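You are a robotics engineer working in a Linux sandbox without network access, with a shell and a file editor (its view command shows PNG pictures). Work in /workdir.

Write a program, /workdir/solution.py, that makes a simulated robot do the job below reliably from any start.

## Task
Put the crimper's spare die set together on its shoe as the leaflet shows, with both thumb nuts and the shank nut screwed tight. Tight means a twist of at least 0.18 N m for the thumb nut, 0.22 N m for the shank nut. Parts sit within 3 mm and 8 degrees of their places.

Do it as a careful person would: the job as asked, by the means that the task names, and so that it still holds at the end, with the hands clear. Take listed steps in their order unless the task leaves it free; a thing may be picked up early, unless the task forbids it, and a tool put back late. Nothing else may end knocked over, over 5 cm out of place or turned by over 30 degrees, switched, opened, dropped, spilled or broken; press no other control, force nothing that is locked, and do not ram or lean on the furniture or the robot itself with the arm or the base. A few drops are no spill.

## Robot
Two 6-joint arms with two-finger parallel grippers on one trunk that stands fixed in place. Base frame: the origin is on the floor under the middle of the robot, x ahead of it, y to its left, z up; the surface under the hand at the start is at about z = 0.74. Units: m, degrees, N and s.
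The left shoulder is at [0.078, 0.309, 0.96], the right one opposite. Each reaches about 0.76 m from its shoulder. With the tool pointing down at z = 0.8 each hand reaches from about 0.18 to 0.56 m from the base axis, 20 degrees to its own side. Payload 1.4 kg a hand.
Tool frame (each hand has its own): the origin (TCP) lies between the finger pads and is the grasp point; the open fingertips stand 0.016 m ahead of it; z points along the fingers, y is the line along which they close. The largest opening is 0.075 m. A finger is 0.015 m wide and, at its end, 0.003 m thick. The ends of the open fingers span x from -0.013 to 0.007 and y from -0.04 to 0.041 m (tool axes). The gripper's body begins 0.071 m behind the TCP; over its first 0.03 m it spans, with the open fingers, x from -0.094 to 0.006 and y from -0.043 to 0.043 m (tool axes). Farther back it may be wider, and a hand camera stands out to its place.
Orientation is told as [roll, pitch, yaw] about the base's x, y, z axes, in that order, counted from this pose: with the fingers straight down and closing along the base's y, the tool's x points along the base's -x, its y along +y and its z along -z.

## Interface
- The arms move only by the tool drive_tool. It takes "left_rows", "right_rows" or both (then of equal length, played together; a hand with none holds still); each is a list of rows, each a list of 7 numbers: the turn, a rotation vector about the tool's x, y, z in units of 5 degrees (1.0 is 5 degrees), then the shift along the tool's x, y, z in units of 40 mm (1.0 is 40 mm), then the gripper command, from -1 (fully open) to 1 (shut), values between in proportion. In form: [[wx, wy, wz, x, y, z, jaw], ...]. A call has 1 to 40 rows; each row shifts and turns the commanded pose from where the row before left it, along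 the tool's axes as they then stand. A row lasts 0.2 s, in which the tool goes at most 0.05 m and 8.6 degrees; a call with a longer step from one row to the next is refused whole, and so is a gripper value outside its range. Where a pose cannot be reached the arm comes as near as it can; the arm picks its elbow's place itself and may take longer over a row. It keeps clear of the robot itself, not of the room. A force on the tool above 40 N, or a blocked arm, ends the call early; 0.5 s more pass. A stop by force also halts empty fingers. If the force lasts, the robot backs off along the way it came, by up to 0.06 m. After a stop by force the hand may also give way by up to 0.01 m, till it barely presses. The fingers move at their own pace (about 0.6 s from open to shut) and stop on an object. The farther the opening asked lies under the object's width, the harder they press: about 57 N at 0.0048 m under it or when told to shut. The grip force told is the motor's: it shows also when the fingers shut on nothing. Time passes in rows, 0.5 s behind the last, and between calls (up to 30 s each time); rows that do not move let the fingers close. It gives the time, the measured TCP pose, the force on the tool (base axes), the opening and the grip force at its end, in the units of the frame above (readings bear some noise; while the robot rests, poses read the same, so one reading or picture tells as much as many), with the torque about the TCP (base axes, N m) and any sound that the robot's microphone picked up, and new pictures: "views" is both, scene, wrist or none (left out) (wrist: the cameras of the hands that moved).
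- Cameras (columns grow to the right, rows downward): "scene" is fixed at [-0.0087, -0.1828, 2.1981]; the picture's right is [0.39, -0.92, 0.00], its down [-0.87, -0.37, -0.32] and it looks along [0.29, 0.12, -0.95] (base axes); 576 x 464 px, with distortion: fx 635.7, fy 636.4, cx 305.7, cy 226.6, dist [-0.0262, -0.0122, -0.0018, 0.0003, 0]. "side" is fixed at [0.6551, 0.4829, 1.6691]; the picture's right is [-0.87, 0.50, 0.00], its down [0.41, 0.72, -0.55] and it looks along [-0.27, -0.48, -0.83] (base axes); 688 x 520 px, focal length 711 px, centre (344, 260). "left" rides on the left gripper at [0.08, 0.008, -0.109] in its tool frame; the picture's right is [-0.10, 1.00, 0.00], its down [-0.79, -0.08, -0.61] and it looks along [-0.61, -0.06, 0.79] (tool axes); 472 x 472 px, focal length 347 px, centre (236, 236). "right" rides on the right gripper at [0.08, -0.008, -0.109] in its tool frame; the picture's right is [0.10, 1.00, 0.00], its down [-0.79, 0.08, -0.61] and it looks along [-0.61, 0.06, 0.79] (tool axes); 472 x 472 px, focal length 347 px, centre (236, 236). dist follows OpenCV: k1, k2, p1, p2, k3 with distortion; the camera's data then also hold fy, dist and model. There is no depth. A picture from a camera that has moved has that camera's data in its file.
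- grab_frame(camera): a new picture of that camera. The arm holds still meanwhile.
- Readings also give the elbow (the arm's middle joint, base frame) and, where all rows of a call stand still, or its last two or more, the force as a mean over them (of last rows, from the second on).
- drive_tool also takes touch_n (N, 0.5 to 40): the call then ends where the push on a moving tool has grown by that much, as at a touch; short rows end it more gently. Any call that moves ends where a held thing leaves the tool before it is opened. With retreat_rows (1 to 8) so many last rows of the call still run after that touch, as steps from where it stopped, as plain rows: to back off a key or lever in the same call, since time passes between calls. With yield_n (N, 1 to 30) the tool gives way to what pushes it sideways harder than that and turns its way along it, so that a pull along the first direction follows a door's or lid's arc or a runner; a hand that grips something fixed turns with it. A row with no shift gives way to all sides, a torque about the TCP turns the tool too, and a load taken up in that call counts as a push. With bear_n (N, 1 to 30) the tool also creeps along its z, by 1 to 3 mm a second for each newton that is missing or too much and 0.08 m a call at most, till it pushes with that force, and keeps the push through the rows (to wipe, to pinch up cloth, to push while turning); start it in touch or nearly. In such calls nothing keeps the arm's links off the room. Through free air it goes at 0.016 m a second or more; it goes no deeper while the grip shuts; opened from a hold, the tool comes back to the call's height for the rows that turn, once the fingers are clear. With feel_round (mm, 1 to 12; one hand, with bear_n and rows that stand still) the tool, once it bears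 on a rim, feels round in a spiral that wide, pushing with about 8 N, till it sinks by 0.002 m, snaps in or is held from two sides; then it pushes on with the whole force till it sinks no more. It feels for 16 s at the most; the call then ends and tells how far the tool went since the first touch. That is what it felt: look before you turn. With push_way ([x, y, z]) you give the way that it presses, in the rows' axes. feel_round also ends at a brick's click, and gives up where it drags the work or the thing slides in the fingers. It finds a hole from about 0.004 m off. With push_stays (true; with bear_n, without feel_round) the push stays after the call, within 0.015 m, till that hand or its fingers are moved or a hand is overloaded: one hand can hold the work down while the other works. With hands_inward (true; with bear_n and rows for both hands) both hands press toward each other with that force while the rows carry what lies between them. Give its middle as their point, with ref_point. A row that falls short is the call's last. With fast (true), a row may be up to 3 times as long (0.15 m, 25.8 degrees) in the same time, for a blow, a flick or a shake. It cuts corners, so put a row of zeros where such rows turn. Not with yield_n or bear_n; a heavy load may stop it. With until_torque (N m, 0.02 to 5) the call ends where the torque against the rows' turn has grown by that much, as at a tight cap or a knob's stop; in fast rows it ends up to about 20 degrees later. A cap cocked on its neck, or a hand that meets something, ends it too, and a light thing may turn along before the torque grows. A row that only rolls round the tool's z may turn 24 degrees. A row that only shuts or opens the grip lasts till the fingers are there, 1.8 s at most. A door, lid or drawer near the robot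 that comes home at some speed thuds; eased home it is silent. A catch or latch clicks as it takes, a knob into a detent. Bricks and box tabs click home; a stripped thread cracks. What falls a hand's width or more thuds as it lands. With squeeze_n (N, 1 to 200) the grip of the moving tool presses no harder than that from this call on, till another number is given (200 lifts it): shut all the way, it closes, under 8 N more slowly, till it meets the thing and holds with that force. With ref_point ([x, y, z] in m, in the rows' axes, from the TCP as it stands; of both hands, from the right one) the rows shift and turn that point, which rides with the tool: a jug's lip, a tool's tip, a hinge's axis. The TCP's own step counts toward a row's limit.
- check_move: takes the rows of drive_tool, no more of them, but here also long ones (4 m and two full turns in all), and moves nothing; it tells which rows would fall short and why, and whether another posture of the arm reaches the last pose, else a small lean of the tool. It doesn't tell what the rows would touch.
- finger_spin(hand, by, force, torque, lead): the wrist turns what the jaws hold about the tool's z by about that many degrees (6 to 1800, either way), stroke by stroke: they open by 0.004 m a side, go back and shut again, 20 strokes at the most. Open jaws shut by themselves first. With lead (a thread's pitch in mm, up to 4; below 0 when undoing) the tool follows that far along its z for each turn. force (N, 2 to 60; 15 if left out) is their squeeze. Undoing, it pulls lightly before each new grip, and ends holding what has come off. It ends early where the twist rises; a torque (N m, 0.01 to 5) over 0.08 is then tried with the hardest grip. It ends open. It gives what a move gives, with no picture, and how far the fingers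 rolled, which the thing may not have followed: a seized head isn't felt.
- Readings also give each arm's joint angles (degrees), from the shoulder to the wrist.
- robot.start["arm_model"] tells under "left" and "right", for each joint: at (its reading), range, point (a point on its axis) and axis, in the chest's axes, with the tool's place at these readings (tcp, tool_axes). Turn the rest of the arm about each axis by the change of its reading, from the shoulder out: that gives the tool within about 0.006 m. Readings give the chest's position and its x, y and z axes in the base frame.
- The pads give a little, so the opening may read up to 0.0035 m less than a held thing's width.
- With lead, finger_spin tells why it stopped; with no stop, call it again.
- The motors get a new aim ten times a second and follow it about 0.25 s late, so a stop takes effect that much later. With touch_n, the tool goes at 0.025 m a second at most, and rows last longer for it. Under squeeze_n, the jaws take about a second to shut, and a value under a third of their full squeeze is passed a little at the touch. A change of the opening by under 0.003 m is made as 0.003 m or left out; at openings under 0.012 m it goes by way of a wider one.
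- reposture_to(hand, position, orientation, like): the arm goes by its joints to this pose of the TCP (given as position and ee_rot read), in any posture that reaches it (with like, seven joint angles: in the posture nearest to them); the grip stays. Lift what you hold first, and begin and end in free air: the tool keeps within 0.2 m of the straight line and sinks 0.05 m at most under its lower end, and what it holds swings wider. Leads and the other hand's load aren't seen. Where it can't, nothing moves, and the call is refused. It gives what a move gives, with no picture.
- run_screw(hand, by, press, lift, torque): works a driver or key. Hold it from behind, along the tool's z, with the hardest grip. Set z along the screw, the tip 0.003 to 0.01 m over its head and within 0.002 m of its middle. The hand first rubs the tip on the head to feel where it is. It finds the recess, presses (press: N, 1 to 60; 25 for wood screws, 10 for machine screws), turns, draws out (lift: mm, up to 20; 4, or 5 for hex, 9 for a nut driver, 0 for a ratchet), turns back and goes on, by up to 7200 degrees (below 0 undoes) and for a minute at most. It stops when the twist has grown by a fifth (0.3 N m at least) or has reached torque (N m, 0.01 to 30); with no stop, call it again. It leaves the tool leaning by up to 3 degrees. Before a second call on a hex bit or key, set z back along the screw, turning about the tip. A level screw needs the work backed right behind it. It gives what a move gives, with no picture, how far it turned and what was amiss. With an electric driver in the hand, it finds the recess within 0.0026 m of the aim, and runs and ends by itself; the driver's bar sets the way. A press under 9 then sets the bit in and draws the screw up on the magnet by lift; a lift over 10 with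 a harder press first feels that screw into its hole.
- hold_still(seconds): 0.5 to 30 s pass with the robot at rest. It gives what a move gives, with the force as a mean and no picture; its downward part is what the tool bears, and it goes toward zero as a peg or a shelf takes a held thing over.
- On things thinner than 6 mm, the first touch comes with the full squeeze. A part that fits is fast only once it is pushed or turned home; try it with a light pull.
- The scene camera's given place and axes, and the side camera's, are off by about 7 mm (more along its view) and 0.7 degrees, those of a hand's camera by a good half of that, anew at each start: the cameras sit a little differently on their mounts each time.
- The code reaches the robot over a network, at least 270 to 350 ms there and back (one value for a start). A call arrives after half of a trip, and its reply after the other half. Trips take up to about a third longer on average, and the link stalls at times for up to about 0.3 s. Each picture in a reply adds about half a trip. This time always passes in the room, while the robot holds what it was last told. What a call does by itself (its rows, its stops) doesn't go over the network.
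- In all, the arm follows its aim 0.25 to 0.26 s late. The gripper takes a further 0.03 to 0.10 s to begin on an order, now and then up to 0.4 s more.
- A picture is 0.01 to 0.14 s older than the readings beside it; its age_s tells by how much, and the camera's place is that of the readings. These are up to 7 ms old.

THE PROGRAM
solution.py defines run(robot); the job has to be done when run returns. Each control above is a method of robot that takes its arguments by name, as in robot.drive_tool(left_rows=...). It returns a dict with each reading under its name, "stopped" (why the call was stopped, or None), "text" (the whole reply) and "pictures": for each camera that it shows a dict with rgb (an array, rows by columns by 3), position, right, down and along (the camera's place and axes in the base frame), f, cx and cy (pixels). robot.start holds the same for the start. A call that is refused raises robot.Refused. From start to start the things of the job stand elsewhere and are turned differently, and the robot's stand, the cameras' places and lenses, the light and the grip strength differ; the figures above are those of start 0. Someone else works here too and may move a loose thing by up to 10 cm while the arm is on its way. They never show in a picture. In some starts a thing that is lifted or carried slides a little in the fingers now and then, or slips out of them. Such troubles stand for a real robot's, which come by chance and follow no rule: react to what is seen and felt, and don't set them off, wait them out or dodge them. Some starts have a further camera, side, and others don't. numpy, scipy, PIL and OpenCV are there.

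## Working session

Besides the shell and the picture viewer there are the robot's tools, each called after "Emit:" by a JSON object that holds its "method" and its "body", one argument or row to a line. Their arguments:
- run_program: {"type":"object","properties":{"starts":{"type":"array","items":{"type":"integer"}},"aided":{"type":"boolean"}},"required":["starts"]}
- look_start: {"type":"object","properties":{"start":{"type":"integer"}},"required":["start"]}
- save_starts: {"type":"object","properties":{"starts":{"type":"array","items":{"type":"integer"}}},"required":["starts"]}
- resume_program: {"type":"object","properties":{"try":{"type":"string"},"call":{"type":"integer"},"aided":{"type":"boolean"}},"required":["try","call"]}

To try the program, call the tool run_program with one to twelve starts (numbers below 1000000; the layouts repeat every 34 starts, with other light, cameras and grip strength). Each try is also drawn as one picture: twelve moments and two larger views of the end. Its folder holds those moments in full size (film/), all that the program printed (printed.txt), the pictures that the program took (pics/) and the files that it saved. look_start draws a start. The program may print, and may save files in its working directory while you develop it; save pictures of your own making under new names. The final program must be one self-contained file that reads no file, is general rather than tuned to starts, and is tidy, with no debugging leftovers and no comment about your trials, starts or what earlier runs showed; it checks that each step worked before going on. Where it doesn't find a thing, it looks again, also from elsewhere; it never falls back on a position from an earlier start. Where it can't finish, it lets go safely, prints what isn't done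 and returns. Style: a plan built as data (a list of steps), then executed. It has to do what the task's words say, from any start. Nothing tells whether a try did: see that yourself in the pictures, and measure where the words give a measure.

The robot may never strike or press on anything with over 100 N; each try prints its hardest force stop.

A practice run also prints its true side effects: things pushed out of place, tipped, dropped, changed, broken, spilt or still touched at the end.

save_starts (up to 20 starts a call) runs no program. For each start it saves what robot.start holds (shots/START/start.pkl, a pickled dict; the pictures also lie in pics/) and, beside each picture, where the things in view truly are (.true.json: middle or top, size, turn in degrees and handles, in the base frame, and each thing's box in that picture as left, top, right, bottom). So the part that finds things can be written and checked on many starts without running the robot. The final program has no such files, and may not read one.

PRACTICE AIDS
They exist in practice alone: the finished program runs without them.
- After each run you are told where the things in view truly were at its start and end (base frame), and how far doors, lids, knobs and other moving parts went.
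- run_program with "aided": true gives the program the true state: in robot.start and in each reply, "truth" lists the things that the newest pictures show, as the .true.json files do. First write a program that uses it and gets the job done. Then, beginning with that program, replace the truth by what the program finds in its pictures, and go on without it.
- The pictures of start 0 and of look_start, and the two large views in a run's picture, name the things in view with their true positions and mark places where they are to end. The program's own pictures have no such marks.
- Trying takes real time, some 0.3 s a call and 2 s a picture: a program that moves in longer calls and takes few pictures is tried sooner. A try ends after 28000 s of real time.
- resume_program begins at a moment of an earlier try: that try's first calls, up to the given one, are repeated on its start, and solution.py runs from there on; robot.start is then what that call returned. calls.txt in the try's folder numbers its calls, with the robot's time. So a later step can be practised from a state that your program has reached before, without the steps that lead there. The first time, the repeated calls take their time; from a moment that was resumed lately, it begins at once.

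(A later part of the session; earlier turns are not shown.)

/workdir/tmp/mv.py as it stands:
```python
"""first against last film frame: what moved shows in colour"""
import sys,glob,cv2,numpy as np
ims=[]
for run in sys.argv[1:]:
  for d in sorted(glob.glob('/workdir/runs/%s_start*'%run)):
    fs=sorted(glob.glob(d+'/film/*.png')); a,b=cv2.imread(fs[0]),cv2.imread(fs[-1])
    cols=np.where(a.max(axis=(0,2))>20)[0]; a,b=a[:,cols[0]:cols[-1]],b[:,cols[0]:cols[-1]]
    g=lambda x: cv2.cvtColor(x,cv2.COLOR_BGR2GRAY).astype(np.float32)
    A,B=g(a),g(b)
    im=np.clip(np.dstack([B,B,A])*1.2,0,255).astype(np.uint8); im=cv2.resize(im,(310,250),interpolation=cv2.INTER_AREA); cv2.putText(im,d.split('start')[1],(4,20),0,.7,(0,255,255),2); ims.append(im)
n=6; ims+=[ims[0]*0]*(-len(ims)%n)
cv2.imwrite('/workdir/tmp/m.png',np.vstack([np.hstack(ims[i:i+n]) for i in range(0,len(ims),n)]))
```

Emit:
{"method": "run_program", "body": {
  "starts": [506,510,511,512,513,514,515,516,517,518,519,520]
}}

```text
start 506: the program ran to its end; ended at 2543 s after 1088 calls; force stops 0; side effects: none; picture: runs/052_start506/film.png
truly, at the start (base frame, m): die block middle [0.427, 0.012, 0.751], turned -163.0 degrees; die clamp middle [0.726, -0.226, 0.745], turned 14.0 degrees; guide pillar middle [0.437, 0.29, 0.794], turned -86.0 degrees; die spring middle [0.52, 0.173, 0.762], turned -73.0 degrees; die clamp middle [0.481, -0.358, 0.752], turned 84.0 degrees; guide pillar middle [0.443, 0.2, 0.794], turned -86.0 degrees; die spring middle [0.487, 0.377, 0.762], turned -28.0 degrees; strip stop pin middle [0.631, 0.365, 0.753], turned 26.0 degrees; punch plate middle [0.605, -0.22, 0.764], turned 88.0 degrees; curling punch middle [0.335, 0.036, 0.763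], turned -53.0 degrees; thumb nut middle [0.348, -0.239, 0.747], turned -145.0 degrees; thumb nut middle [0.516, -0.204, 0.755], turned 88.0 degrees; shank nut middle [0.547, -0.124, 0.756], turned -57.0 degrees; die parts board middle [0.471, -0.249, 0.744], turned -93.0 degrees; pin holder middle [0.4, 0.243, 0.754], turned -86.0 degrees; plate rest middle [0.623, -0.264, 0.747], turned -84.0 degrees
truly, at the end (base frame, m): die block middle [0.537, 0.021, 0.769], turned -90.0 degrees; die clamp middle [0.537, 0.051, 0.769], turned 90.0 degrees; guide pillar middle [0.536, -0.056, 0.79], turned -169.0 degrees; die spring middle [0.538, 0.096, 0.786], turned -80.0 degrees; die clamp middle [0.537, -0.011, 0.769], turned -89.0 degrees; guide pillar middle [0.538, 0.096, 0.79], turned -101.0 degrees; die spring middle [0.537, -0.056, 0.786], turned -49.0 degrees; strip stop pin middle [0.5, 0.02, 0.764], turned -1.0 degrees; punch plate middle [0.537, 0.021, 0.819], turned 89.0 degrees; curling punch middle [0.537, 0.021, 0.815], turned -31.0 degrees; thumb nut middle [0.537, -0.011, 0.781], turned -166.0 degrees; thumb nut middle [0.537, 0.051, 0.781], turned 129.0 degrees; shank nut middle [0.537, 0.021, 0.843], turned 149.0 degrees
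done: die block in its pocket
done: clamp on the left stud
done: clamp on the right stud
done: thumb nut tight on the left stud
done: thumb nut tight on the right stud
done: stop pin in the front hole
done: pillar in the left hole
done: pillar in the right hole
done: spring over the left pillar
done: spring over the right pillar
punch plate on the pillars: the right arm stopped: stopped in row 5 (right hand): the held thing left the tool; the commanded pose is now the measured one
done: punch plate on the pillars
done: punch through the boss
shank nut tight on the boss: the shank nut is not where it was
shank nut tight on the boss: the shank nut is not where it was
done: shank nut tight on the boss

start 510: the program ran to its end; ended at 1872 s after 865 calls; force stops 0; side effects: none; picture: runs/052_start510/film.png
truly, at the start (base frame, m): die block middle [0.33, -0.025, 0.751], turned -141.0 degrees; die clamp middle [0.293, -0.155, 0.745], turned 105.0 degrees; guide pillar middle [0.374, 0.202, 0.794], turned -85.0 degrees; die spring middle [0.651, 0.164, 0.762], turned 100.0 degrees; die clamp middle [0.252, -0.231, 0.745], turned -107.0 degrees; guide pillar middle [0.381, 0.112, 0.794], turned -85.0 degrees; die spring middle [0.455, 0.067, 0.762], turned 119.0 degrees; strip stop pin middle [0.434, 0.267, 0.753], turned 73.0 degrees; punch plate middle [0.528, -0.388, 0.763], turned 100.0 degrees; curling punch middle [0.255, -0.007, 0.763], turned -169.0 degrees; thumb nut middle [0.351, -0.1, 0.747], turned -93.0 degrees; thumb nut middle [0.386, -0.542, 0.747], turned 0.0 degrees; shank nut middle [0.254, -0.44, 0.757], turned -132.0 degrees; pin holder middle [0.338, 0.154, 0.754], turned -85.0 degrees; die parts board middle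 [0.372, -0.345, 0.744], turned -90.0 degrees; plate rest middle [0.529, -0.329, 0.747], turned -86.0 degrees
truly, at the end (base frame, m): die block middle [0.437, -0.08, 0.769], turned 90.0 degrees; die clamp middle [0.437, -0.048, 0.769], turned 90.0 degrees; guide pillar middle [0.436, -0.156, 0.79], turned -45.0 degrees; die spring middle [0.436, -0.156, 0.786], turned 101.0 degrees; die clamp middle [0.437, -0.111, 0.769], turned -90.0 degrees; guide pillar middle [0.438, -0.004, 0.79], turned -102.0 degrees; die spring middle [0.438, -0.004, 0.786], turned 104.0 degrees; strip stop pin middle [0.4, -0.08, 0.764], turned 74.0 degrees; punch plate middle [0.437, -0.081, 0.819], turned -92.0 degrees; curling punch middle [0.437, -0.08, 0.815], turned 144.0 degrees; thumb nut middle [0.437, -0.049, 0.781], turned -42.0 degrees; thumb nut middle [0.437, -0.111, 0.781], turned 135.0 degrees; shank nut middle [0.437, -0.081, 0.843], turned 109.0 degrees; die parts board middle [0.372, -0.345, 0.744], turned -90.0 degrees
done: die block in its pocket
done: clamp on the left stud
done: clamp on the right stud
done: thumb nut tight on the left stud
done: thumb nut tight on the right stud
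done: stop pin in the front hole
done: pillar in the left hole
done: pillar in the right hole
done: spring over the left pillar
done: spring over the right pillar
done: punch plate on the pillars
done: punch through the boss
done: shank nut tight on the boss

start 511: the program ran to its end; ended at 1816 s after 833 calls; force stops 0; side effects: none; picture: runs/052_start511/film.png
truly, at the start (base frame, m): die block middle [0.408, -0.36, 0.751], turned 138.0 degrees; die clamp middle [0.252, -0.157, 0.745], turned 3.0 degrees; guide pillar middle [0.49, 0.362, 0.794], turned -82.0 degrees; die spring middle [0.503, 0.094, 0.762], turned -118.0 degrees; die clamp middle [0.436, -0.186, 0.753], turned 109.0 degrees; guide pillar middle [0.503, 0.273, 0.794], turned -82.0 degrees; die spring middle [0.247, 0.114, 0.762], turned 81.0 degrees; strip stop pin middle [0.491, 0.006, 0.753], turned -15.0 degrees; punch plate middle [0.317, -0.01, 0.754], turned 140.0 degrees; curling punch middle [0.365, 0.441, 0.763], turned -167.0 degrees; thumb nut middle [0.318, 0.133, 0.747], turned -153.0 degrees; thumb nut middle [0.366, -0.201, 0.755], turned -43.0 degrees; shank nut middle [0.289, -0.16, 0.757], turned -178.0 degrees; die parts board middle [0.381, -0.178, 0.744], turned -89.0 degrees; plate rest middle [0.517, -0.195, 0.747], turned -90.0 degrees; pin holder middle [0.457, 0.312, 0.754], turned -82.0 degrees
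truly, at the end (base frame, m): die block middle [0.437, 0.07, 0.769], turned 90.0 degrees; die clamp middle [0.436, 0.039, 0.769], turned 90.0 degrees; guide pillar middle [0.436, -0.005, 0.79], turned -137.0 degrees; die spring middle [0.438, 0.147, 0.786], turned -165.0 degrees; die clamp middle [0.437, 0.101, 0.769], turned 90.0 degrees; guide pillar middle [0.438, 0.147, 0.79], turned -87.0 degrees; die spring middle [0.436, -0.005, 0.786], turned 62.0 degrees; strip stop pin middle [0.4, 0.07, 0.764], turned -15.0 degrees; punch plate middle [0.437, 0.071, 0.819], turned 88.0 degrees; curling punch middle [0.437, 0.071, 0.815], turned 110.0 degrees; thumb nut middle [0.437, 0.101, 0.781], turned 144.0 degrees; thumb nut middle [0.437, 0.039, 0.781], turned 88.0 degrees; shank nut middle [0.437, 0.071, 0.843], turned 147.0 degrees
done: die block in its pocket
done: clamp on the left stud
done: clamp on the right stud
done: thumb nut tight on the left stud
done: thumb nut tight on the right stud
done: stop pin in the front hole
done: pillar in the left hole
done: pillar in the right hole
done: spring over the left pillar
done: spring over the right pillar
done: punch plate on the pillars
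done: punch through the boss
done: shank nut tight on the boss

start 512: the program ran to its end; ended at 2349 s after 1110 calls; force stops 0; side effects: none; picture: runs/052_start512/film.png
truly, at the start (base frame, m): die block middle [0.41, -0.247, 0.751], turned 178.0 degrees; die clamp middle [0.674, 0.091, 0.745], turned 154.0 degrees; guide pillar middle [0.675, 0.269, 0.794], turned -95.0 degrees; die spring middle [0.425, 0.346, 0.762], turned 29.0 degrees; die clamp middle [0.422, -0.44, 0.745], turned -97.0 degrees; guide pillar middle [0.667, 0.18, 0.794], turned -95.0 degrees; die spring middle [0.441, 0.166, 0.762], turned -1.0 degrees; strip stop pin middle [0.562, 0.35, 0.753], turned -54.0 degrees; punch plate middle [0.691, -0.053, 0.75], turned -85.0 degrees; curling punch middle [0.436, 0.059, 0.763], turned 64.0 degrees; thumb nut middle [0.584, -0.316, 0.755], turned 16.0 degrees; thumb nut middle [0.652, -0.182, 0.747], turned -100.0 degrees; shank nut middle [0.554, -0.452, 0.757], turned 35.0 degrees; die parts board middle [0.53, -0.302, 0.744], turned -92.0 degrees
truly, at the end (base frame, m): die block middle [0.587, -0.03, 0.769], turned 90.0 degrees; die clamp middle [0.587, 0.001, 0.769], turned 89.0 degrees; guide pillar middle [0.586, -0.105, 0.79], turned -124.0 degrees; die spring middle [0.586, -0.106, 0.786], turned -4.0 degrees; die clamp middle [0.587, -0.061, 0.769], turned 90.0 degrees; guide pillar middle [0.588, 0.046, 0.79], turned -107.0 degrees; die spring middle [0.588, 0.046, 0.786], turned -54.0 degrees; strip stop pin middle [0.55, -0.03, 0.764], turned -85.0 degrees; punch plate middle [0.587, -0.029, 0.819], turned -92.0 degrees; curling punch middle [0.587, -0.029, 0.815], turned 47.0 degrees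; thumb nut middle [0.587, -0.061, 0.781], turned 98.0 degrees; thumb nut middle [0.587, 0.001, 0.781], turned -92.0 degrees; shank nut middle [0.587, -0.029, 0.843], turned 180.0 degrees
done: die block in its pocket
done: clamp on the left stud
done: clamp on the right stud
done: thumb nut tight on the left stud
done: thumb nut tight on the right stud
done: stop pin in the front hole
done: pillar in the left hole
done: pillar in the right hole
done: spring over the left pillar
done: spring over the right pillar
done: punch plate on the pillars
done: punch through the boss
done: shank nut tight on the boss

start 513: the program ran to its end; ended at 2637 s after 1204 calls; force stops 1, the hardest at 40 N; side effects: none; picture: runs/052_start513/film.png
truly, at the start (base frame, m): die block middle [0.347, -0.258, 0.751], turned 4.0 degrees; die clamp middle [0.536, -0.144, 0.753], turned -137.0 degrees; guide pillar middle [0.589, 0.287, 0.794], turned -86.0 degrees; die spring middle [0.469, 0.368, 0.762], turned -127.0 degrees; die clamp middle [0.456, -0.209, 0.753], turned 66.0 degrees; guide pillar middle [0.595, 0.198, 0.794], turned -86.0 degrees; die spring middle [0.338, 0.262, 0.762], turned 93.0 degrees; strip stop pin middle [0.396, 0.159, 0.753], turned -113.0 degrees; punch plate middle [0.617, -0.239, 0.764], turned -90.0 degrees; curling punch middle [0.439, 0.086, 0.763], turned 91.0 degrees; thumb nut middle [0.74, -0.257, 0.747], turned 115.0 degrees; thumb nut middle [0.36, -0.041, 0.747], turned -10.0 degrees; shank nut middle [0.397, -0.356, 0.757], turned -40.0 degrees; pin holder middle [0.552, 0.24, 0.754], turned -86.0 degrees; die parts board middle [0.482, -0.245, 0.744], turned -84.0 degrees
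truly, at the end (base frame, m): die block middle [0.537, 0.02, 0.769], turned -90.0 degrees; die clamp middle [0.537, 0.051, 0.769], turned -90.0 degrees; guide pillar middle [0.536, -0.056, 0.79], turned -124.0 degrees; die spring middle [0.536, -0.056, 0.786], turned -127.0 degrees; die clamp middle [0.537, -0.011, 0.769], turned 90.0 degrees; guide pillar middle [0.538, 0.096, 0.79], turned -110.0 degrees; die spring middle [0.538, 0.097, 0.786], turned -170.0 degrees; strip stop pin middle [0.5, 0.02, 0.764], turned -115.0 degrees; punch plate middle [0.537, 0.021, 0.819], turned -92.0 degrees; curling punch middle [0.537, 0.021, 0.815], turned 108.0 degrees; thumb nut middle [0.537, -0.011, 0.781], turned -60.0 degrees; thumb nut middle [0.537, 0.051, 0.781], turned -27.0 degrees; shank nut middle [0.537, 0.021, 0.843], turned -168.0 degrees
done: die block in its pocket
done: clamp on the left stud
done: clamp on the right stud
done: thumb nut tight on the left stud
thumb nut tight on the right stud: the thumb nut is not where it was
thumb nut tight on the right stud: the right arm stopped: stopped in row 6 (right hand): the held thing left the tool; the commanded pose is now the measured one
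thumb nut tight on the right stud: the thumb nut has slipped
done: thumb nut tight on the right stud
done: stop pin in the front hole
done: pillar in the left hole
done: pillar in the right hole
done: spring over the left pillar
done: spring over the right pillar
punch plate on the pillars: the left arm stopped: stopped in row 4 (left hand): the held thing left the tool; the commanded pose is now the measured one
done: punch plate on the pillars
punch through the boss: the left arm stopped: stopped in row 2 (left hand): the force on the tool passed its limit at 40 N (the readings are from after the stop); the commanded pose is now the measured one
done: punch through the boss
done: shank nut tight on the boss

start 514: the program ran to its end; ended at 2202 s after 1033 calls; force stops 0; side effects: none; picture: runs/052_start514/film.png
truly, at the start (base frame, m): die block middle [0.533, -0.477, 0.751], turned 67.0 degrees; die clamp middle [0.362, 0.004, 0.745], turned 143.0 degrees; guide pillar middle [0.589, 0.27, 0.794], turned -94.0 degrees; die spring middle [0.618, 0.107, 0.762], turned -113.0 degrees; die clamp middle [0.355, -0.383, 0.745], turned -17.0 degrees; guide pillar middle [0.583, 0.18, 0.794], turned -94.0 degrees; die spring middle [0.417, 0.018, 0.762], turned -116.0 degrees; strip stop pin middle [0.659, 0.298, 0.753], turned -19.0 degrees; punch plate middle [0.445, -0.152, 0.756], turned 0.0 degrees; curling punch middle [0.43, 0.174, 0.763], turned -154.0 degrees; thumb nut middle [0.48, -0.358, 0.755], turned -57.0 degrees; thumb nut middle [0.448, -0.437, 0.747], turned -69.0 degrees; shank nut middle [0.354, -0.283, 0.756], turned -152.0 degrees; die parts board middle [0.472, -0.295, 0.744], turned -90.0 degrees; pin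 holder middle [0.546, 0.228, 0.754], turned -94.0 degrees
truly, at the end (base frame, m): die block middle [0.537, -0.03, 0.769], turned 90.0 degrees; die clamp middle [0.537, 0.001, 0.769], turned -89.0 degrees; guide pillar middle [0.536, -0.106, 0.79], turned -135.0 degrees; die spring middle [0.538, 0.046, 0.786], turned -147.0 degrees; die clamp middle [0.536, -0.062, 0.769], turned -90.0 degrees; guide pillar middle [0.538, 0.046, 0.79], turned -103.0 degrees; die spring middle [0.536, -0.106, 0.786], turned -117.0 degrees; strip stop pin middle [0.5, -0.03, 0.764], turned -40.0 degrees; punch plate middle [0.537, -0.029, 0.819], turned -92.0 degrees; curling punch middle [0.537, -0.029, 0.815], turned 157.0 degrees; thumb nut middle [0.537, 0.001, 0.781], turned -165.0 degrees; thumb nut middle [0.537, -0.061, 0.781], turned 63.0 degrees; shank nut middle [0.537, -0.029, 0.843], turned 104.0 degrees
die block in its pocket: the die block is not where it was
done: die block in its pocket
done: clamp on the left stud
clamp on the right stud: the right arm stopped: stopped in row 5 (right hand): the held thing left the tool; the commanded pose is now the measured one
done: clamp on the right stud
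thumb nut tight on the left stud: the right arm stopped: stopped in row 5 (right hand): the held thing left the tool; the commanded pose is now the measured one
done: thumb nut tight on the left stud
done: thumb nut tight on the right stud
done: stop pin in the front hole
done: pillar in the left hole
done: pillar in the right hole
done: spring over the left pillar
done: spring over the right pillar
done: punch plate on the pillars
done: punch through the boss
done: shank nut tight on the boss

start 515: the program ran to its end; ended at 2751 s after 1269 calls; force stops 0; side effects: none; picture: runs/052_start515/film.png
truly, at the start (base frame, m): die block middle [0.512, -0.22, 0.759], turned -19.0 degrees; die clamp middle [0.439, 0.044, 0.745], turned 96.0 degrees; guide pillar middle [0.589, 0.392, 0.794], turned -80.0 degrees; die spring middle [0.501, 0.139, 0.762], turned 82.0 degrees; die clamp middle [0.395, -0.137, 0.75], turned 95.0 degrees; guide pillar middle [0.605, 0.304, 0.794], turned -80.0 degrees; die spring middle [0.446, 0.416, 0.762], turned -9.0 degrees; strip stop pin middle [0.681, 0.42, 0.753], turned 146.0 degrees; punch plate middle [0.69, -0.331, 0.76], turned -62.0 degrees; curling punch middle [0.427, 0.177, 0.763], turned 99.0 degrees; thumb nut middle [0.414, -0.321, 0.747], turned 165.0 degrees; thumb nut middle [0.716, -0.087, 0.747], turned 178.0 degrees; shank nut middle [0.492, -0.342, 0.757], turned 135.0 degrees; pin holder middle [0.557, 0.341, 0.754], turned -80.0 degrees; die parts board middle [0.48, -0.175, 0.744], turned -86.0 degrees
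truly, at the end (base frame, m): die block middle [0.587, 0.071, 0.769], turned -90.0 degrees; die clamp middle [0.586, 0.102, 0.769], turned 89.0 degrees; guide pillar middle [0.586, -0.006, 0.79], turned -124.0 degrees; die spring middle [0.588, 0.147, 0.786], turned 78.0 degrees; die clamp middle [0.586, 0.039, 0.769], turned -90.0 degrees; guide pillar middle [0.588, 0.146, 0.79], turned -101.0 degrees; die spring middle [0.586, -0.006, 0.786], turned -9.0 degrees; strip stop pin middle [0.55, 0.071, 0.764], turned 102.0 degrees; punch plate middle [0.587, 0.07, 0.819], turned -91.0 degrees; curling punch middle [0.587, 0.07, 0.815], turned 138.0 degrees; thumb nut middle [0.587, 0.039, 0.781], turned -72.0 degrees; thumb nut middle [0.587, 0.101, 0.781], turned 179.0 degrees; shank nut middle [0.587, 0.07, 0.843], turned 74.0 degrees
done: die block in its pocket
done: clamp on the left stud
done: clamp on the right stud
done: thumb nut tight on the left stud
thumb nut tight on the right stud: the fingers do not get round the thumb nut
thumb nut tight on the right stud: the fingers have come off the thumb nut
done: thumb nut tight on the right stud
done: stop pin in the front hole
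done: pillar in the left hole
done: pillar in the right hole
done: spring over the left pillar
done: spring over the right pillar
done: punch plate on the pillars
done: punch through the boss
done: shank nut tight on the boss

start 516: the program ran to its end; ended at 1988 s after 952 calls; force stops 0; side effects: none; picture: runs/052_start516/film.png
truly, at the start (base frame, m): die block middle [0.522, -0.073, 0.759], turned 115.0 degrees; die clamp middle [0.423, 0.103, 0.745], turned 47.0 degrees; guide pillar middle [0.577, 0.381, 0.794], turned -104.0 degrees; die spring middle [0.36, 0.346, 0.762], turned 3.0 degrees; die clamp middle [0.351, -0.256, 0.745], turned 177.0 degrees; guide pillar middle [0.556, 0.294, 0.794], turned -104.0 degrees; die spring middle [0.357, 0.22, 0.762], turned 40.0 degrees; strip stop pin middle [0.41, 0.293, 0.753], turned -172.0 degrees; punch plate middle [0.62, -0.325, 0.761], turned 103.0 degrees; curling punch middle [0.675, 0.366, 0.763], turned -139.0 degrees; thumb nut middle [0.446, 0.013, 0.747], turned 44.0 degrees; thumb nut middle [0.462, -0.38, 0.747], turned -42.0 degrees; shank nut middle [0.326, -0.181, 0.757], turned 24.0 degrees; die parts board middle [0.472, -0.195, 0.744], turned -90.0 degrees; pin holder middle [0.528, 0.347, 0.754], turned -104.0 degrees; plate rest middle [0.636, -0.244, 0.747], turned -111.0 degrees
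truly, at the end (base frame, m): die block middle [0.537, 0.071, 0.769], turned 90.0 degrees; die clamp middle [0.538, 0.102, 0.769], turned 90.0 degrees; guide pillar middle [0.536, -0.006, 0.79], turned -129.0 degrees; die spring middle [0.536, -0.006, 0.786], turned 46.0 degrees; die clamp middle [0.537, 0.039, 0.769], turned 90.0 degrees; guide pillar middle [0.538, 0.146, 0.79], turned -124.0 degrees; die spring middle [0.537, 0.147, 0.786], turned 147.0 degrees; strip stop pin middle [0.5, 0.071, 0.764], turned -170.0 degrees; punch plate middle [0.537, 0.071, 0.819], turned 88.0 degrees; curling punch middle [0.537, 0.071, 0.815], turned -170.0 degrees; thumb nut middle [0.537, 0.101, 0.781], turned 13.0 degrees; thumb nut middle [0.537, 0.039, 0.781], turned 60.0 degrees; shank nut middle [0.537, 0.071, 0.843], turned -80.0 degrees
done: die block in its pocket
done: clamp on the left stud
done: clamp on the right stud
done: thumb nut tight on the left stud
done: thumb nut tight on the right stud
done: stop pin in the front hole
done: pillar in the left hole
done: pillar in the right hole
done: spring over the left pillar
done: spring over the right pillar
punch plate on the pillars: the punch plate is not where it was
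done: punch plate on the pillars
done: punch through the boss
done: shank nut tight on the boss

start 517: the program ran to its end; ended at 1931 s after 908 calls; force stops 0; side effects: none; picture: runs/052_start517/film.png
truly, at the start (base frame, m): die block middle [0.298, -0.362, 0.757], turned 107.0 degrees; die clamp middle [0.306, 0.054, 0.745], turned -42.0 degrees; guide pillar middle [0.449, 0.331, 0.794], turned -89.0 degrees; die spring middle [0.239, 0.234, 0.762], turned -80.0 degrees; die clamp middle [0.269, -0.1, 0.745], turned 12.0 degrees; guide pillar middle [0.45, 0.241, 0.794], turned -89.0 degrees; die spring middle [0.336, 0.432, 0.762], turned -126.0 degrees; strip stop pin middle [0.433, 0.19, 0.753], turned -68.0 degrees; punch plate middle [0.606, -0.291, 0.759], turned 3.0 degrees; curling punch middle [0.547, 0.334, 0.763], turned 71.0 degrees; thumb nut middle [0.326, -0.041, 0.747], turned -43.0 degrees; thumb nut middle [0.333, -0.307, 0.755], turned -143.0 degrees; shank nut middle [0.275, -0.22, 0.765], turned -126.0 degrees; pin holder middle [0.409, 0.286, 0.754], turned -89.0 degrees; die parts board middle [0.336, -0.248, 0.744], turned -97.0 degrees; leaflet middle [0.625, 0.065, 0.873], turned -88.0 degrees
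truly, at the end (base frame, m): die block middle [0.437, 0.02, 0.769], turned -90.0 degrees; die clamp middle [0.437, 0.051, 0.769], turned -90.0 degrees; guide pillar middle [0.436, -0.056, 0.79], turned -138.0 degrees; die spring middle [0.438, 0.096, 0.786], turned -125.0 degrees; die clamp middle [0.437, -0.011, 0.769], turned 90.0 degrees; guide pillar middle [0.438, 0.096, 0.79], turned -101.0 degrees; die spring middle [0.436, -0.056, 0.786], turned 67.0 degrees; strip stop pin middle [0.4, 0.02, 0.764], turned 9.0 degrees; punch plate middle [0.437, 0.021, 0.819], turned 88.0 degrees; thumb nut middle [0.437, 0.051, 0.781], turned -52.0 degrees; thumb nut middle [0.437, -0.011, 0.781], turned -55.0 degrees; shank nut middle [0.437, 0.021, 0.843], turned 27.0 degrees
done: die block in its pocket
done: clamp on the left stud
done: clamp on the right stud
done: thumb nut tight on the left stud
done: thumb nut tight on the right stud
done: stop pin in the front hole
done: pillar in the left hole
done: pillar in the right hole
done: spring over the left pillar
done: spring over the right pillar
done: punch plate on the pillars
done: punch through the boss
done: shank nut tight on the boss

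start 518: the program ran to its end; ended at 2246 s after 1041 calls; force stops 0; side effects: none; picture: runs/052_start518/film.png
truly, at the start (base frame, m): die block middle [0.284, -0.272, 0.757], turned 111.0 degrees; die clamp middle [0.28, -0.152, 0.745], turned -160.0 degrees; guide pillar middle [0.536, 0.275, 0.794], turned -87.0 degrees; die spring middle [0.514, 0.04, 0.762], turned 20.0 degrees; die clamp middle [0.398, -0.497, 0.745], turned 40.0 degrees; guide pillar middle [0.541, 0.185, 0.794], turned -87.0 degrees; die spring middle [0.34, -0.004, 0.762], turned 127.0 degrees; strip stop pin middle [0.502, -0.005, 0.747], turned -76.0 degrees; punch plate middle [0.518, -0.185, 0.757], turned -102.0 degrees; curling punch middle [0.43, 0.175, 0.763], turned -173.0 degrees; thumb nut middle [0.567, -0.447, 0.747], turned 8.0 degrees; thumb nut middle [0.278, -0.425, 0.747], turned 117.0 degrees; shank nut middle [0.35, -0.113, 0.757], turned -100.0 degrees; die parts board middle [0.372, -0.345, 0.744], turned -90.0 degrees; pin holder middle [0.499, 0.227, 0.754], turned -87.0 degrees; plate rest middle [0.535, -0.322, 0.747], turned -89.0 degrees
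truly, at the end (base frame, m): die block middle [0.437, -0.08, 0.769], turned 90.0 degrees; die clamp middle [0.437, -0.049, 0.769], turned -90.0 degrees; guide pillar middle [0.436, -0.156, 0.79], turned -140.0 degrees; die spring middle [0.438, -0.004, 0.786], turned -13.0 degrees; die clamp middle [0.436, -0.111, 0.769], turned 90.0 degrees; guide pillar middle [0.438, -0.004, 0.79], turned -123.0 degrees; strip stop pin middle [0.4, -0.08, 0.764], turned -89.0 degrees; punch plate middle [0.437, -0.08, 0.819], turned -92.0 degrees; curling punch middle [0.437, -0.08, 0.815], turned 143.0 degrees; thumb nut middle [0.437, -0.049, 0.781], turned -154.0 degrees; shank nut middle [0.437, -0.08, 0.843], turned 84.0 degrees; die parts board middle [0.372, -0.345, 0.744], turned -90.0 degrees
done: die block in its pocket
done: clamp on the left stud
done: clamp on the right stud
done: thumb nut tight on the left stud
done: thumb nut tight on the right stud
done: stop pin in the front hole
done: pillar in the left hole
done: pillar in the right hole
done: spring over the left pillar
done: spring over the right pillar
done: punch plate on the pillars
done: punch through the boss
shank nut tight on the boss: the left arm stopped: out of reach
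shank nut tight on the boss: the left arm stopped: out of reach
done: shank nut tight on the boss

start 519: the program ran to its end; ended at 1994 s after 905 calls; force stops 0; side effects: none; picture: runs/052_start519/film.png
truly, at the start (base frame, m): die block middle [0.318, -0.113, 0.751], turned 106.0 degrees; die clamp middle [0.303, -0.376, 0.745], turned -120.0 degrees; guide pillar middle [0.532, 0.278, 0.794], turned -59.0 degrees; die spring middle [0.421, 0.006, 0.762], turned -23.0 degrees; die clamp middle [0.412, -0.183, 0.745], turned -162.0 degrees; guide pillar middle [0.578, 0.2, 0.794], turned -59.0 degrees; die spring middle [0.354, -0.015, 0.762], turned 38.0 degrees; strip stop pin middle [0.317, 0.232, 0.753], turned -139.0 degrees; punch plate middle [0.598, -0.429, 0.758], turned 35.0 degrees; curling punch middle [0.472, 0.095, 0.763], turned -149.0 degrees; thumb nut middle [0.575, -0.08, 0.747], turned 59.0 degrees; thumb nut middle [0.299, -0.481, 0.747], turned 20.0 degrees; shank nut middle [0.445, -0.496, 0.757], turned 7.0 degrees; die parts board middle [0.422, -0.345, 0.744], turned -90.0 degrees; plate rest middle [0.561, -0.366, 0.747], turned -86.0 degrees; pin holder middle [0.521, 0.219, 0.754], turned -59.0 degrees
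truly, at the end (base frame, m): die block middle [0.487, -0.08, 0.769], turned 90.0 degrees; die clamp middle [0.486, -0.111, 0.769], turned 90.0 degrees; guide pillar middle [0.486, -0.156, 0.79], turned -101.0 degrees; die spring middle [0.488, -0.004, 0.786], turned 8.0 degrees; die clamp middle [0.487, -0.049, 0.769], turned -89.0 degrees; guide pillar middle [0.488, -0.004, 0.79], turned -79.0 degrees; die spring middle [0.486, -0.156, 0.786], turned 39.0 degrees; strip stop pin middle [0.45, -0.08, 0.764], turned 178.0 degrees; punch plate middle [0.487, -0.08, 0.819], turned 88.0 degrees; curling punch middle [0.487, -0.08, 0.815], turned 130.0 degrees; thumb nut middle [0.487, -0.049, 0.781], turned 99.0 degrees; thumb nut middle [0.487, -0.111, 0.781], turned 158.0 degrees; shank nut middle [0.487, -0.08, 0.843], turned 99.0 degrees; die parts board middle [0.422, -0.345, 0.744], turned -90.0 degrees
done: die block in its pocket
done: clamp on the left stud
done: clamp on the right stud
done: thumb nut tight on the left stud
done: thumb nut tight on the right stud
done: stop pin in the front hole
done: pillar in the left hole
done: pillar in the right hole
done: spring over the left pillar
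done: spring over the right pillar
punch plate on the pillars: the right arm stopped: stopped in row 5 (right hand): the held thing left the tool; the commanded pose is now the measured one
punch plate on the pillars: the punch plate has slipped
done: punch plate on the pillars
done: punch through the boss
done: shank nut tight on the boss

start 520: the program ran to its end; ended at 1989 s after 936 calls; force stops 0; side effects: none; picture: runs/052_start520/film.png
truly, at the start (base frame, m): die block middle [0.582, -0.034, 0.751], turned -173.0 degrees; die clamp middle [0.383, -0.139, 0.745], turned 114.0 degrees; guide pillar middle [0.38, 0.259, 0.794], turned -60.0 degrees; die spring middle [0.531, 0.158, 0.762], turned -74.0 degrees; die clamp middle [0.306, -0.303, 0.745], turned -109.0 degrees; guide pillar middle [0.424, 0.18, 0.794], turned -60.0 degrees; die spring middle [0.582, 0.114, 0.762], turned 40.0 degrees; strip stop pin middle [0.608, 0.245, 0.753], turned -154.0 degrees; punch plate middle [0.61, -0.368, 0.757], turned -20.0 degrees; curling punch middle [0.577, 0.037, 0.763], turned 163.0 degrees; thumb nut middle [0.287, -0.12, 0.747], turned 116.0 degrees; thumb nut middle [0.313, -0.246, 0.747], turned 4.0 degrees; shank nut middle [0.486, -0.22, 0.765], turned 166.0 degrees; pin holder middle [0.367, 0.2, 0.754], turned -60.0 degrees; die parts board middle [0.429, -0.324, 0.744], turned -90.0 degrees; plate rest middle [0.569, -0.27, 0.747], turned -82.0 degrees
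truly, at the end (base frame, m): die block middle [0.487, -0.03, 0.769], turned -90.0 degrees; die clamp middle [0.486, 0.001, 0.769], turned 90.0 degrees; guide pillar middle [0.486, -0.106, 0.79], turned -12.0 degrees; die spring middle [0.486, -0.106, 0.786], turned -97.0 degrees; die clamp middle [0.487, -0.06, 0.769], turned -90.0 degrees; guide pillar middle [0.488, 0.046, 0.79], turned -79.0 degrees; die spring middle [0.488, 0.046, 0.786], turned 20.0 degrees; strip stop pin middle [0.45, -0.03, 0.764], turned 111.0 degrees; punch plate middle [0.487, -0.029, 0.819], turned 88.0 degrees; curling punch middle [0.487, -0.03, 0.815], turned 143.0 degrees; thumb nut middle [0.487, 0.001, 0.781], turned 83.0 degrees; thumb nut middle [0.487, -0.061, 0.781], turned -103.0 degrees; shank nut middle [0.487, -0.029, 0.843], turned -93.0 degrees
done: die block in its pocket
done: clamp on the left stud
done: clamp on the right stud
done: thumb nut tight on the left stud
done: thumb nut tight on the right stud
done: stop pin in the front hole
done: pillar in the left hole
done: pillar in the right hole
done: spring over the left pillar
done: spring over the right pillar
done: punch plate on the pillars
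done: punch through the boss
shank nut tight on the boss: the shank nut has slipped
done: shank nut tight on the boss
```

View /workdir/runs/052_start518/film.png

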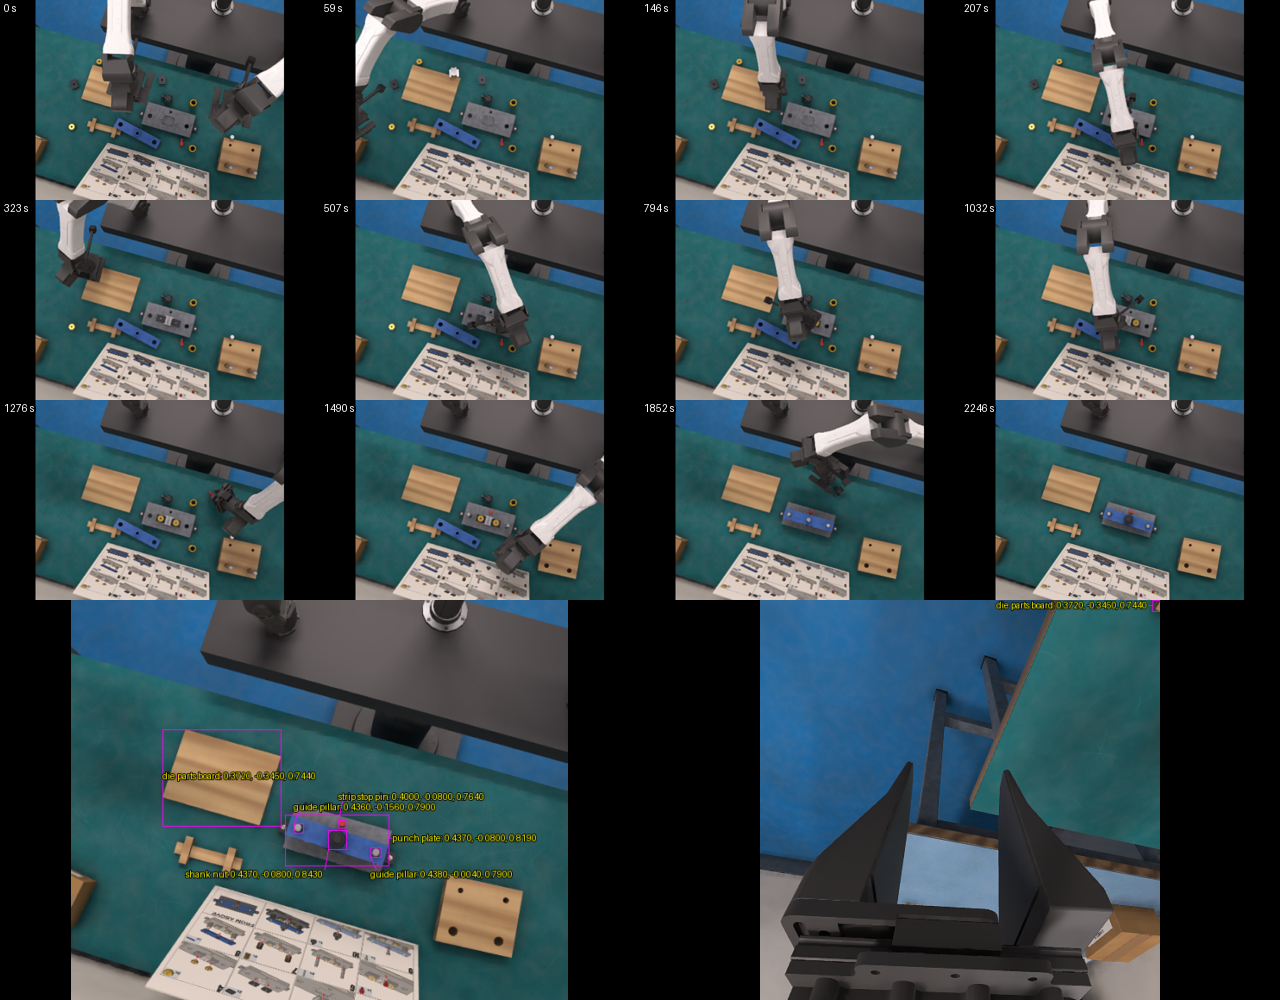

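View /workdir/runs/052_start517/film.png

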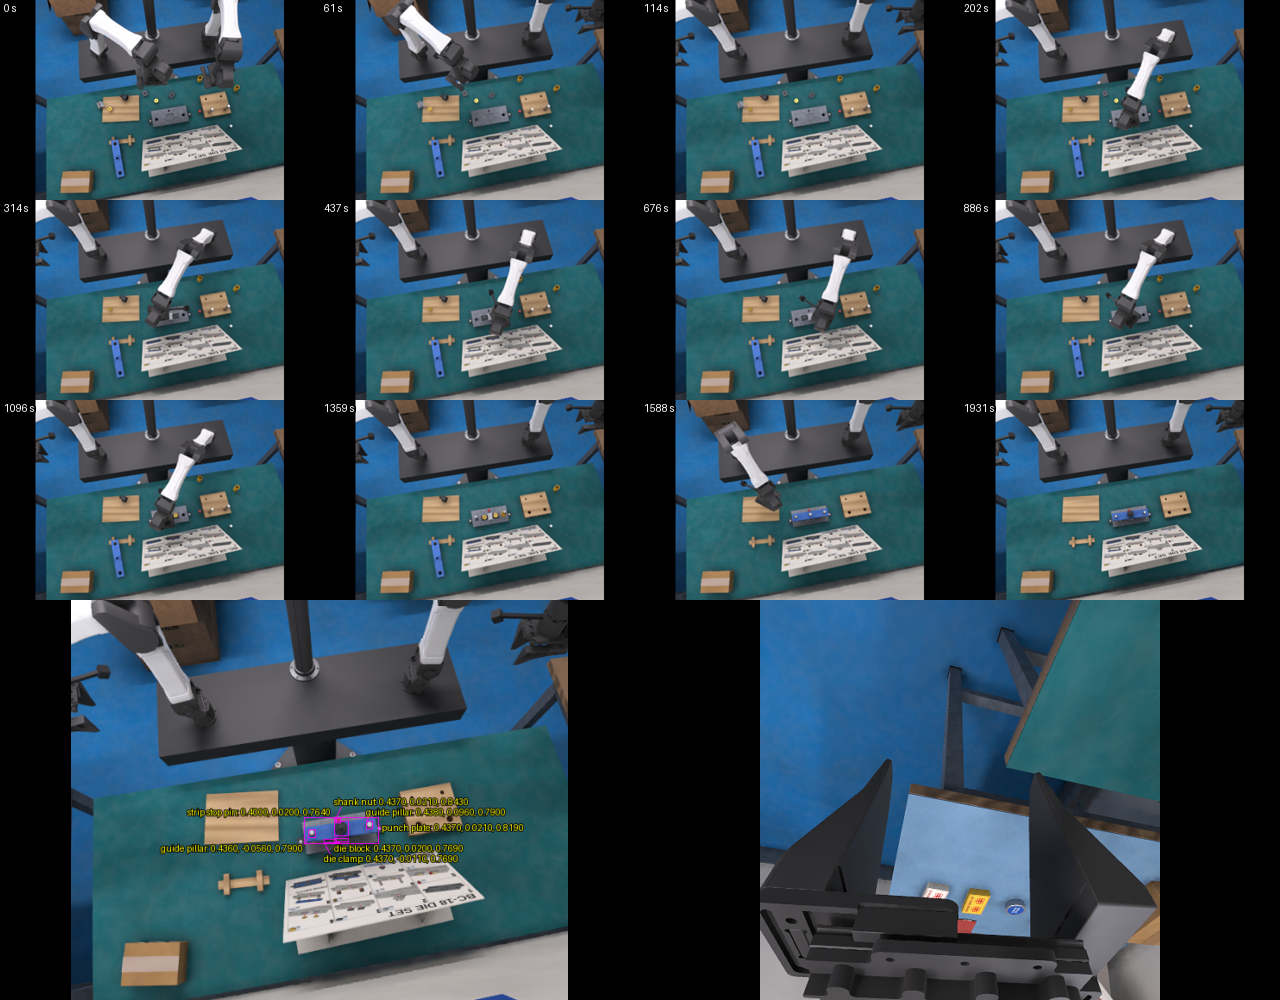

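```bash
cd /workdir && cp solution.py tmp/solution_tidy_052.py && cp -r parts tmp/parts_052 && python tmp/mv.py 052; grep -n "force on the tool\|40 N" runs/052_start513/calls.txt | head; head -3 runs/052_start513/calls.txt; ls runs/052_start513 runs/052_start513/film; cat tmp/tp.py
```

```text
1 0.9 s reposture_to
2 4.7 s drive_tool
3 5.8 s reposture_to
runs/052_start513:
calls.txt
film
film.png
pics
printed.txt
solution.py

runs/052_start513/film:
00_0s.png
01_58s.png
02_125s.png
03_207s.png
04_349s.png
05_568s.png
06_922s.png
07_1152s.png
08_1431s.png
09_1765s.png
10_2176s.png
11_2637s.png
"""montage of a run's own pictures: run_start first_call last_call [step] [size]"""
import sys,glob,cv2,numpy as np
num=lambda f:int(f.split('/')[-1].split('_')[0])
d='/workdir/runs/%s_start%s/pics/'%tuple(sys.argv[1].split('_')); fs=sorted(glob.glob(d+'*.png'),key=num)
a,b=int(sys.argv[2]),int(sys.argv[3]); st=int(sys.argv[4]) if len(sys.argv)>4 else 1; S=int(sys.argv[5]) if len(sys.argv)>5 else 220
ims=[]
for f in [f for f in fs if a<=num(f)<=b][::st]:
    im=cv2.imread(f); im=im if 'scene' in f else im[::-1,::-1]
    im=cv2.resize(im,(S,S),interpolation=cv2.INTER_AREA); cv2.putText(im,f.split('/')[-1][:-4],(4,16),0,.5,(0,255,255),1); ims.append(im)
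n=1560//S; ims+=[ims[0]*0]*(-len(ims)%n)
cv2.imwrite('/workdir/tmp/m.png',np.vstack([np.hstack(ims[i:i+n]) for i in range(0,len(ims),n)]))
```

```bash
cd /workdir && cp tmp/m.png tmp/mv052.png && ls runs/052_start518/pics | wc -l && ls runs/052_start518/pics | grep png | sort -n | tail -3; awk '$2>1640 && $2<1644' runs/052_start518/calls.txt | head -2; python tmp/tp.py 052_518 740 1041 4 260 && cp tmp/m.png tmp/m518.png; python tmp/tp.py 052_517 770 908 2 260 && cp tmp/m.png tmp/m517.png
```

```text
426
1065_right.png
1074_right.png
1100_right.png
804 1640.8 s drive_tool
805 1641.1 s grab_frame
```

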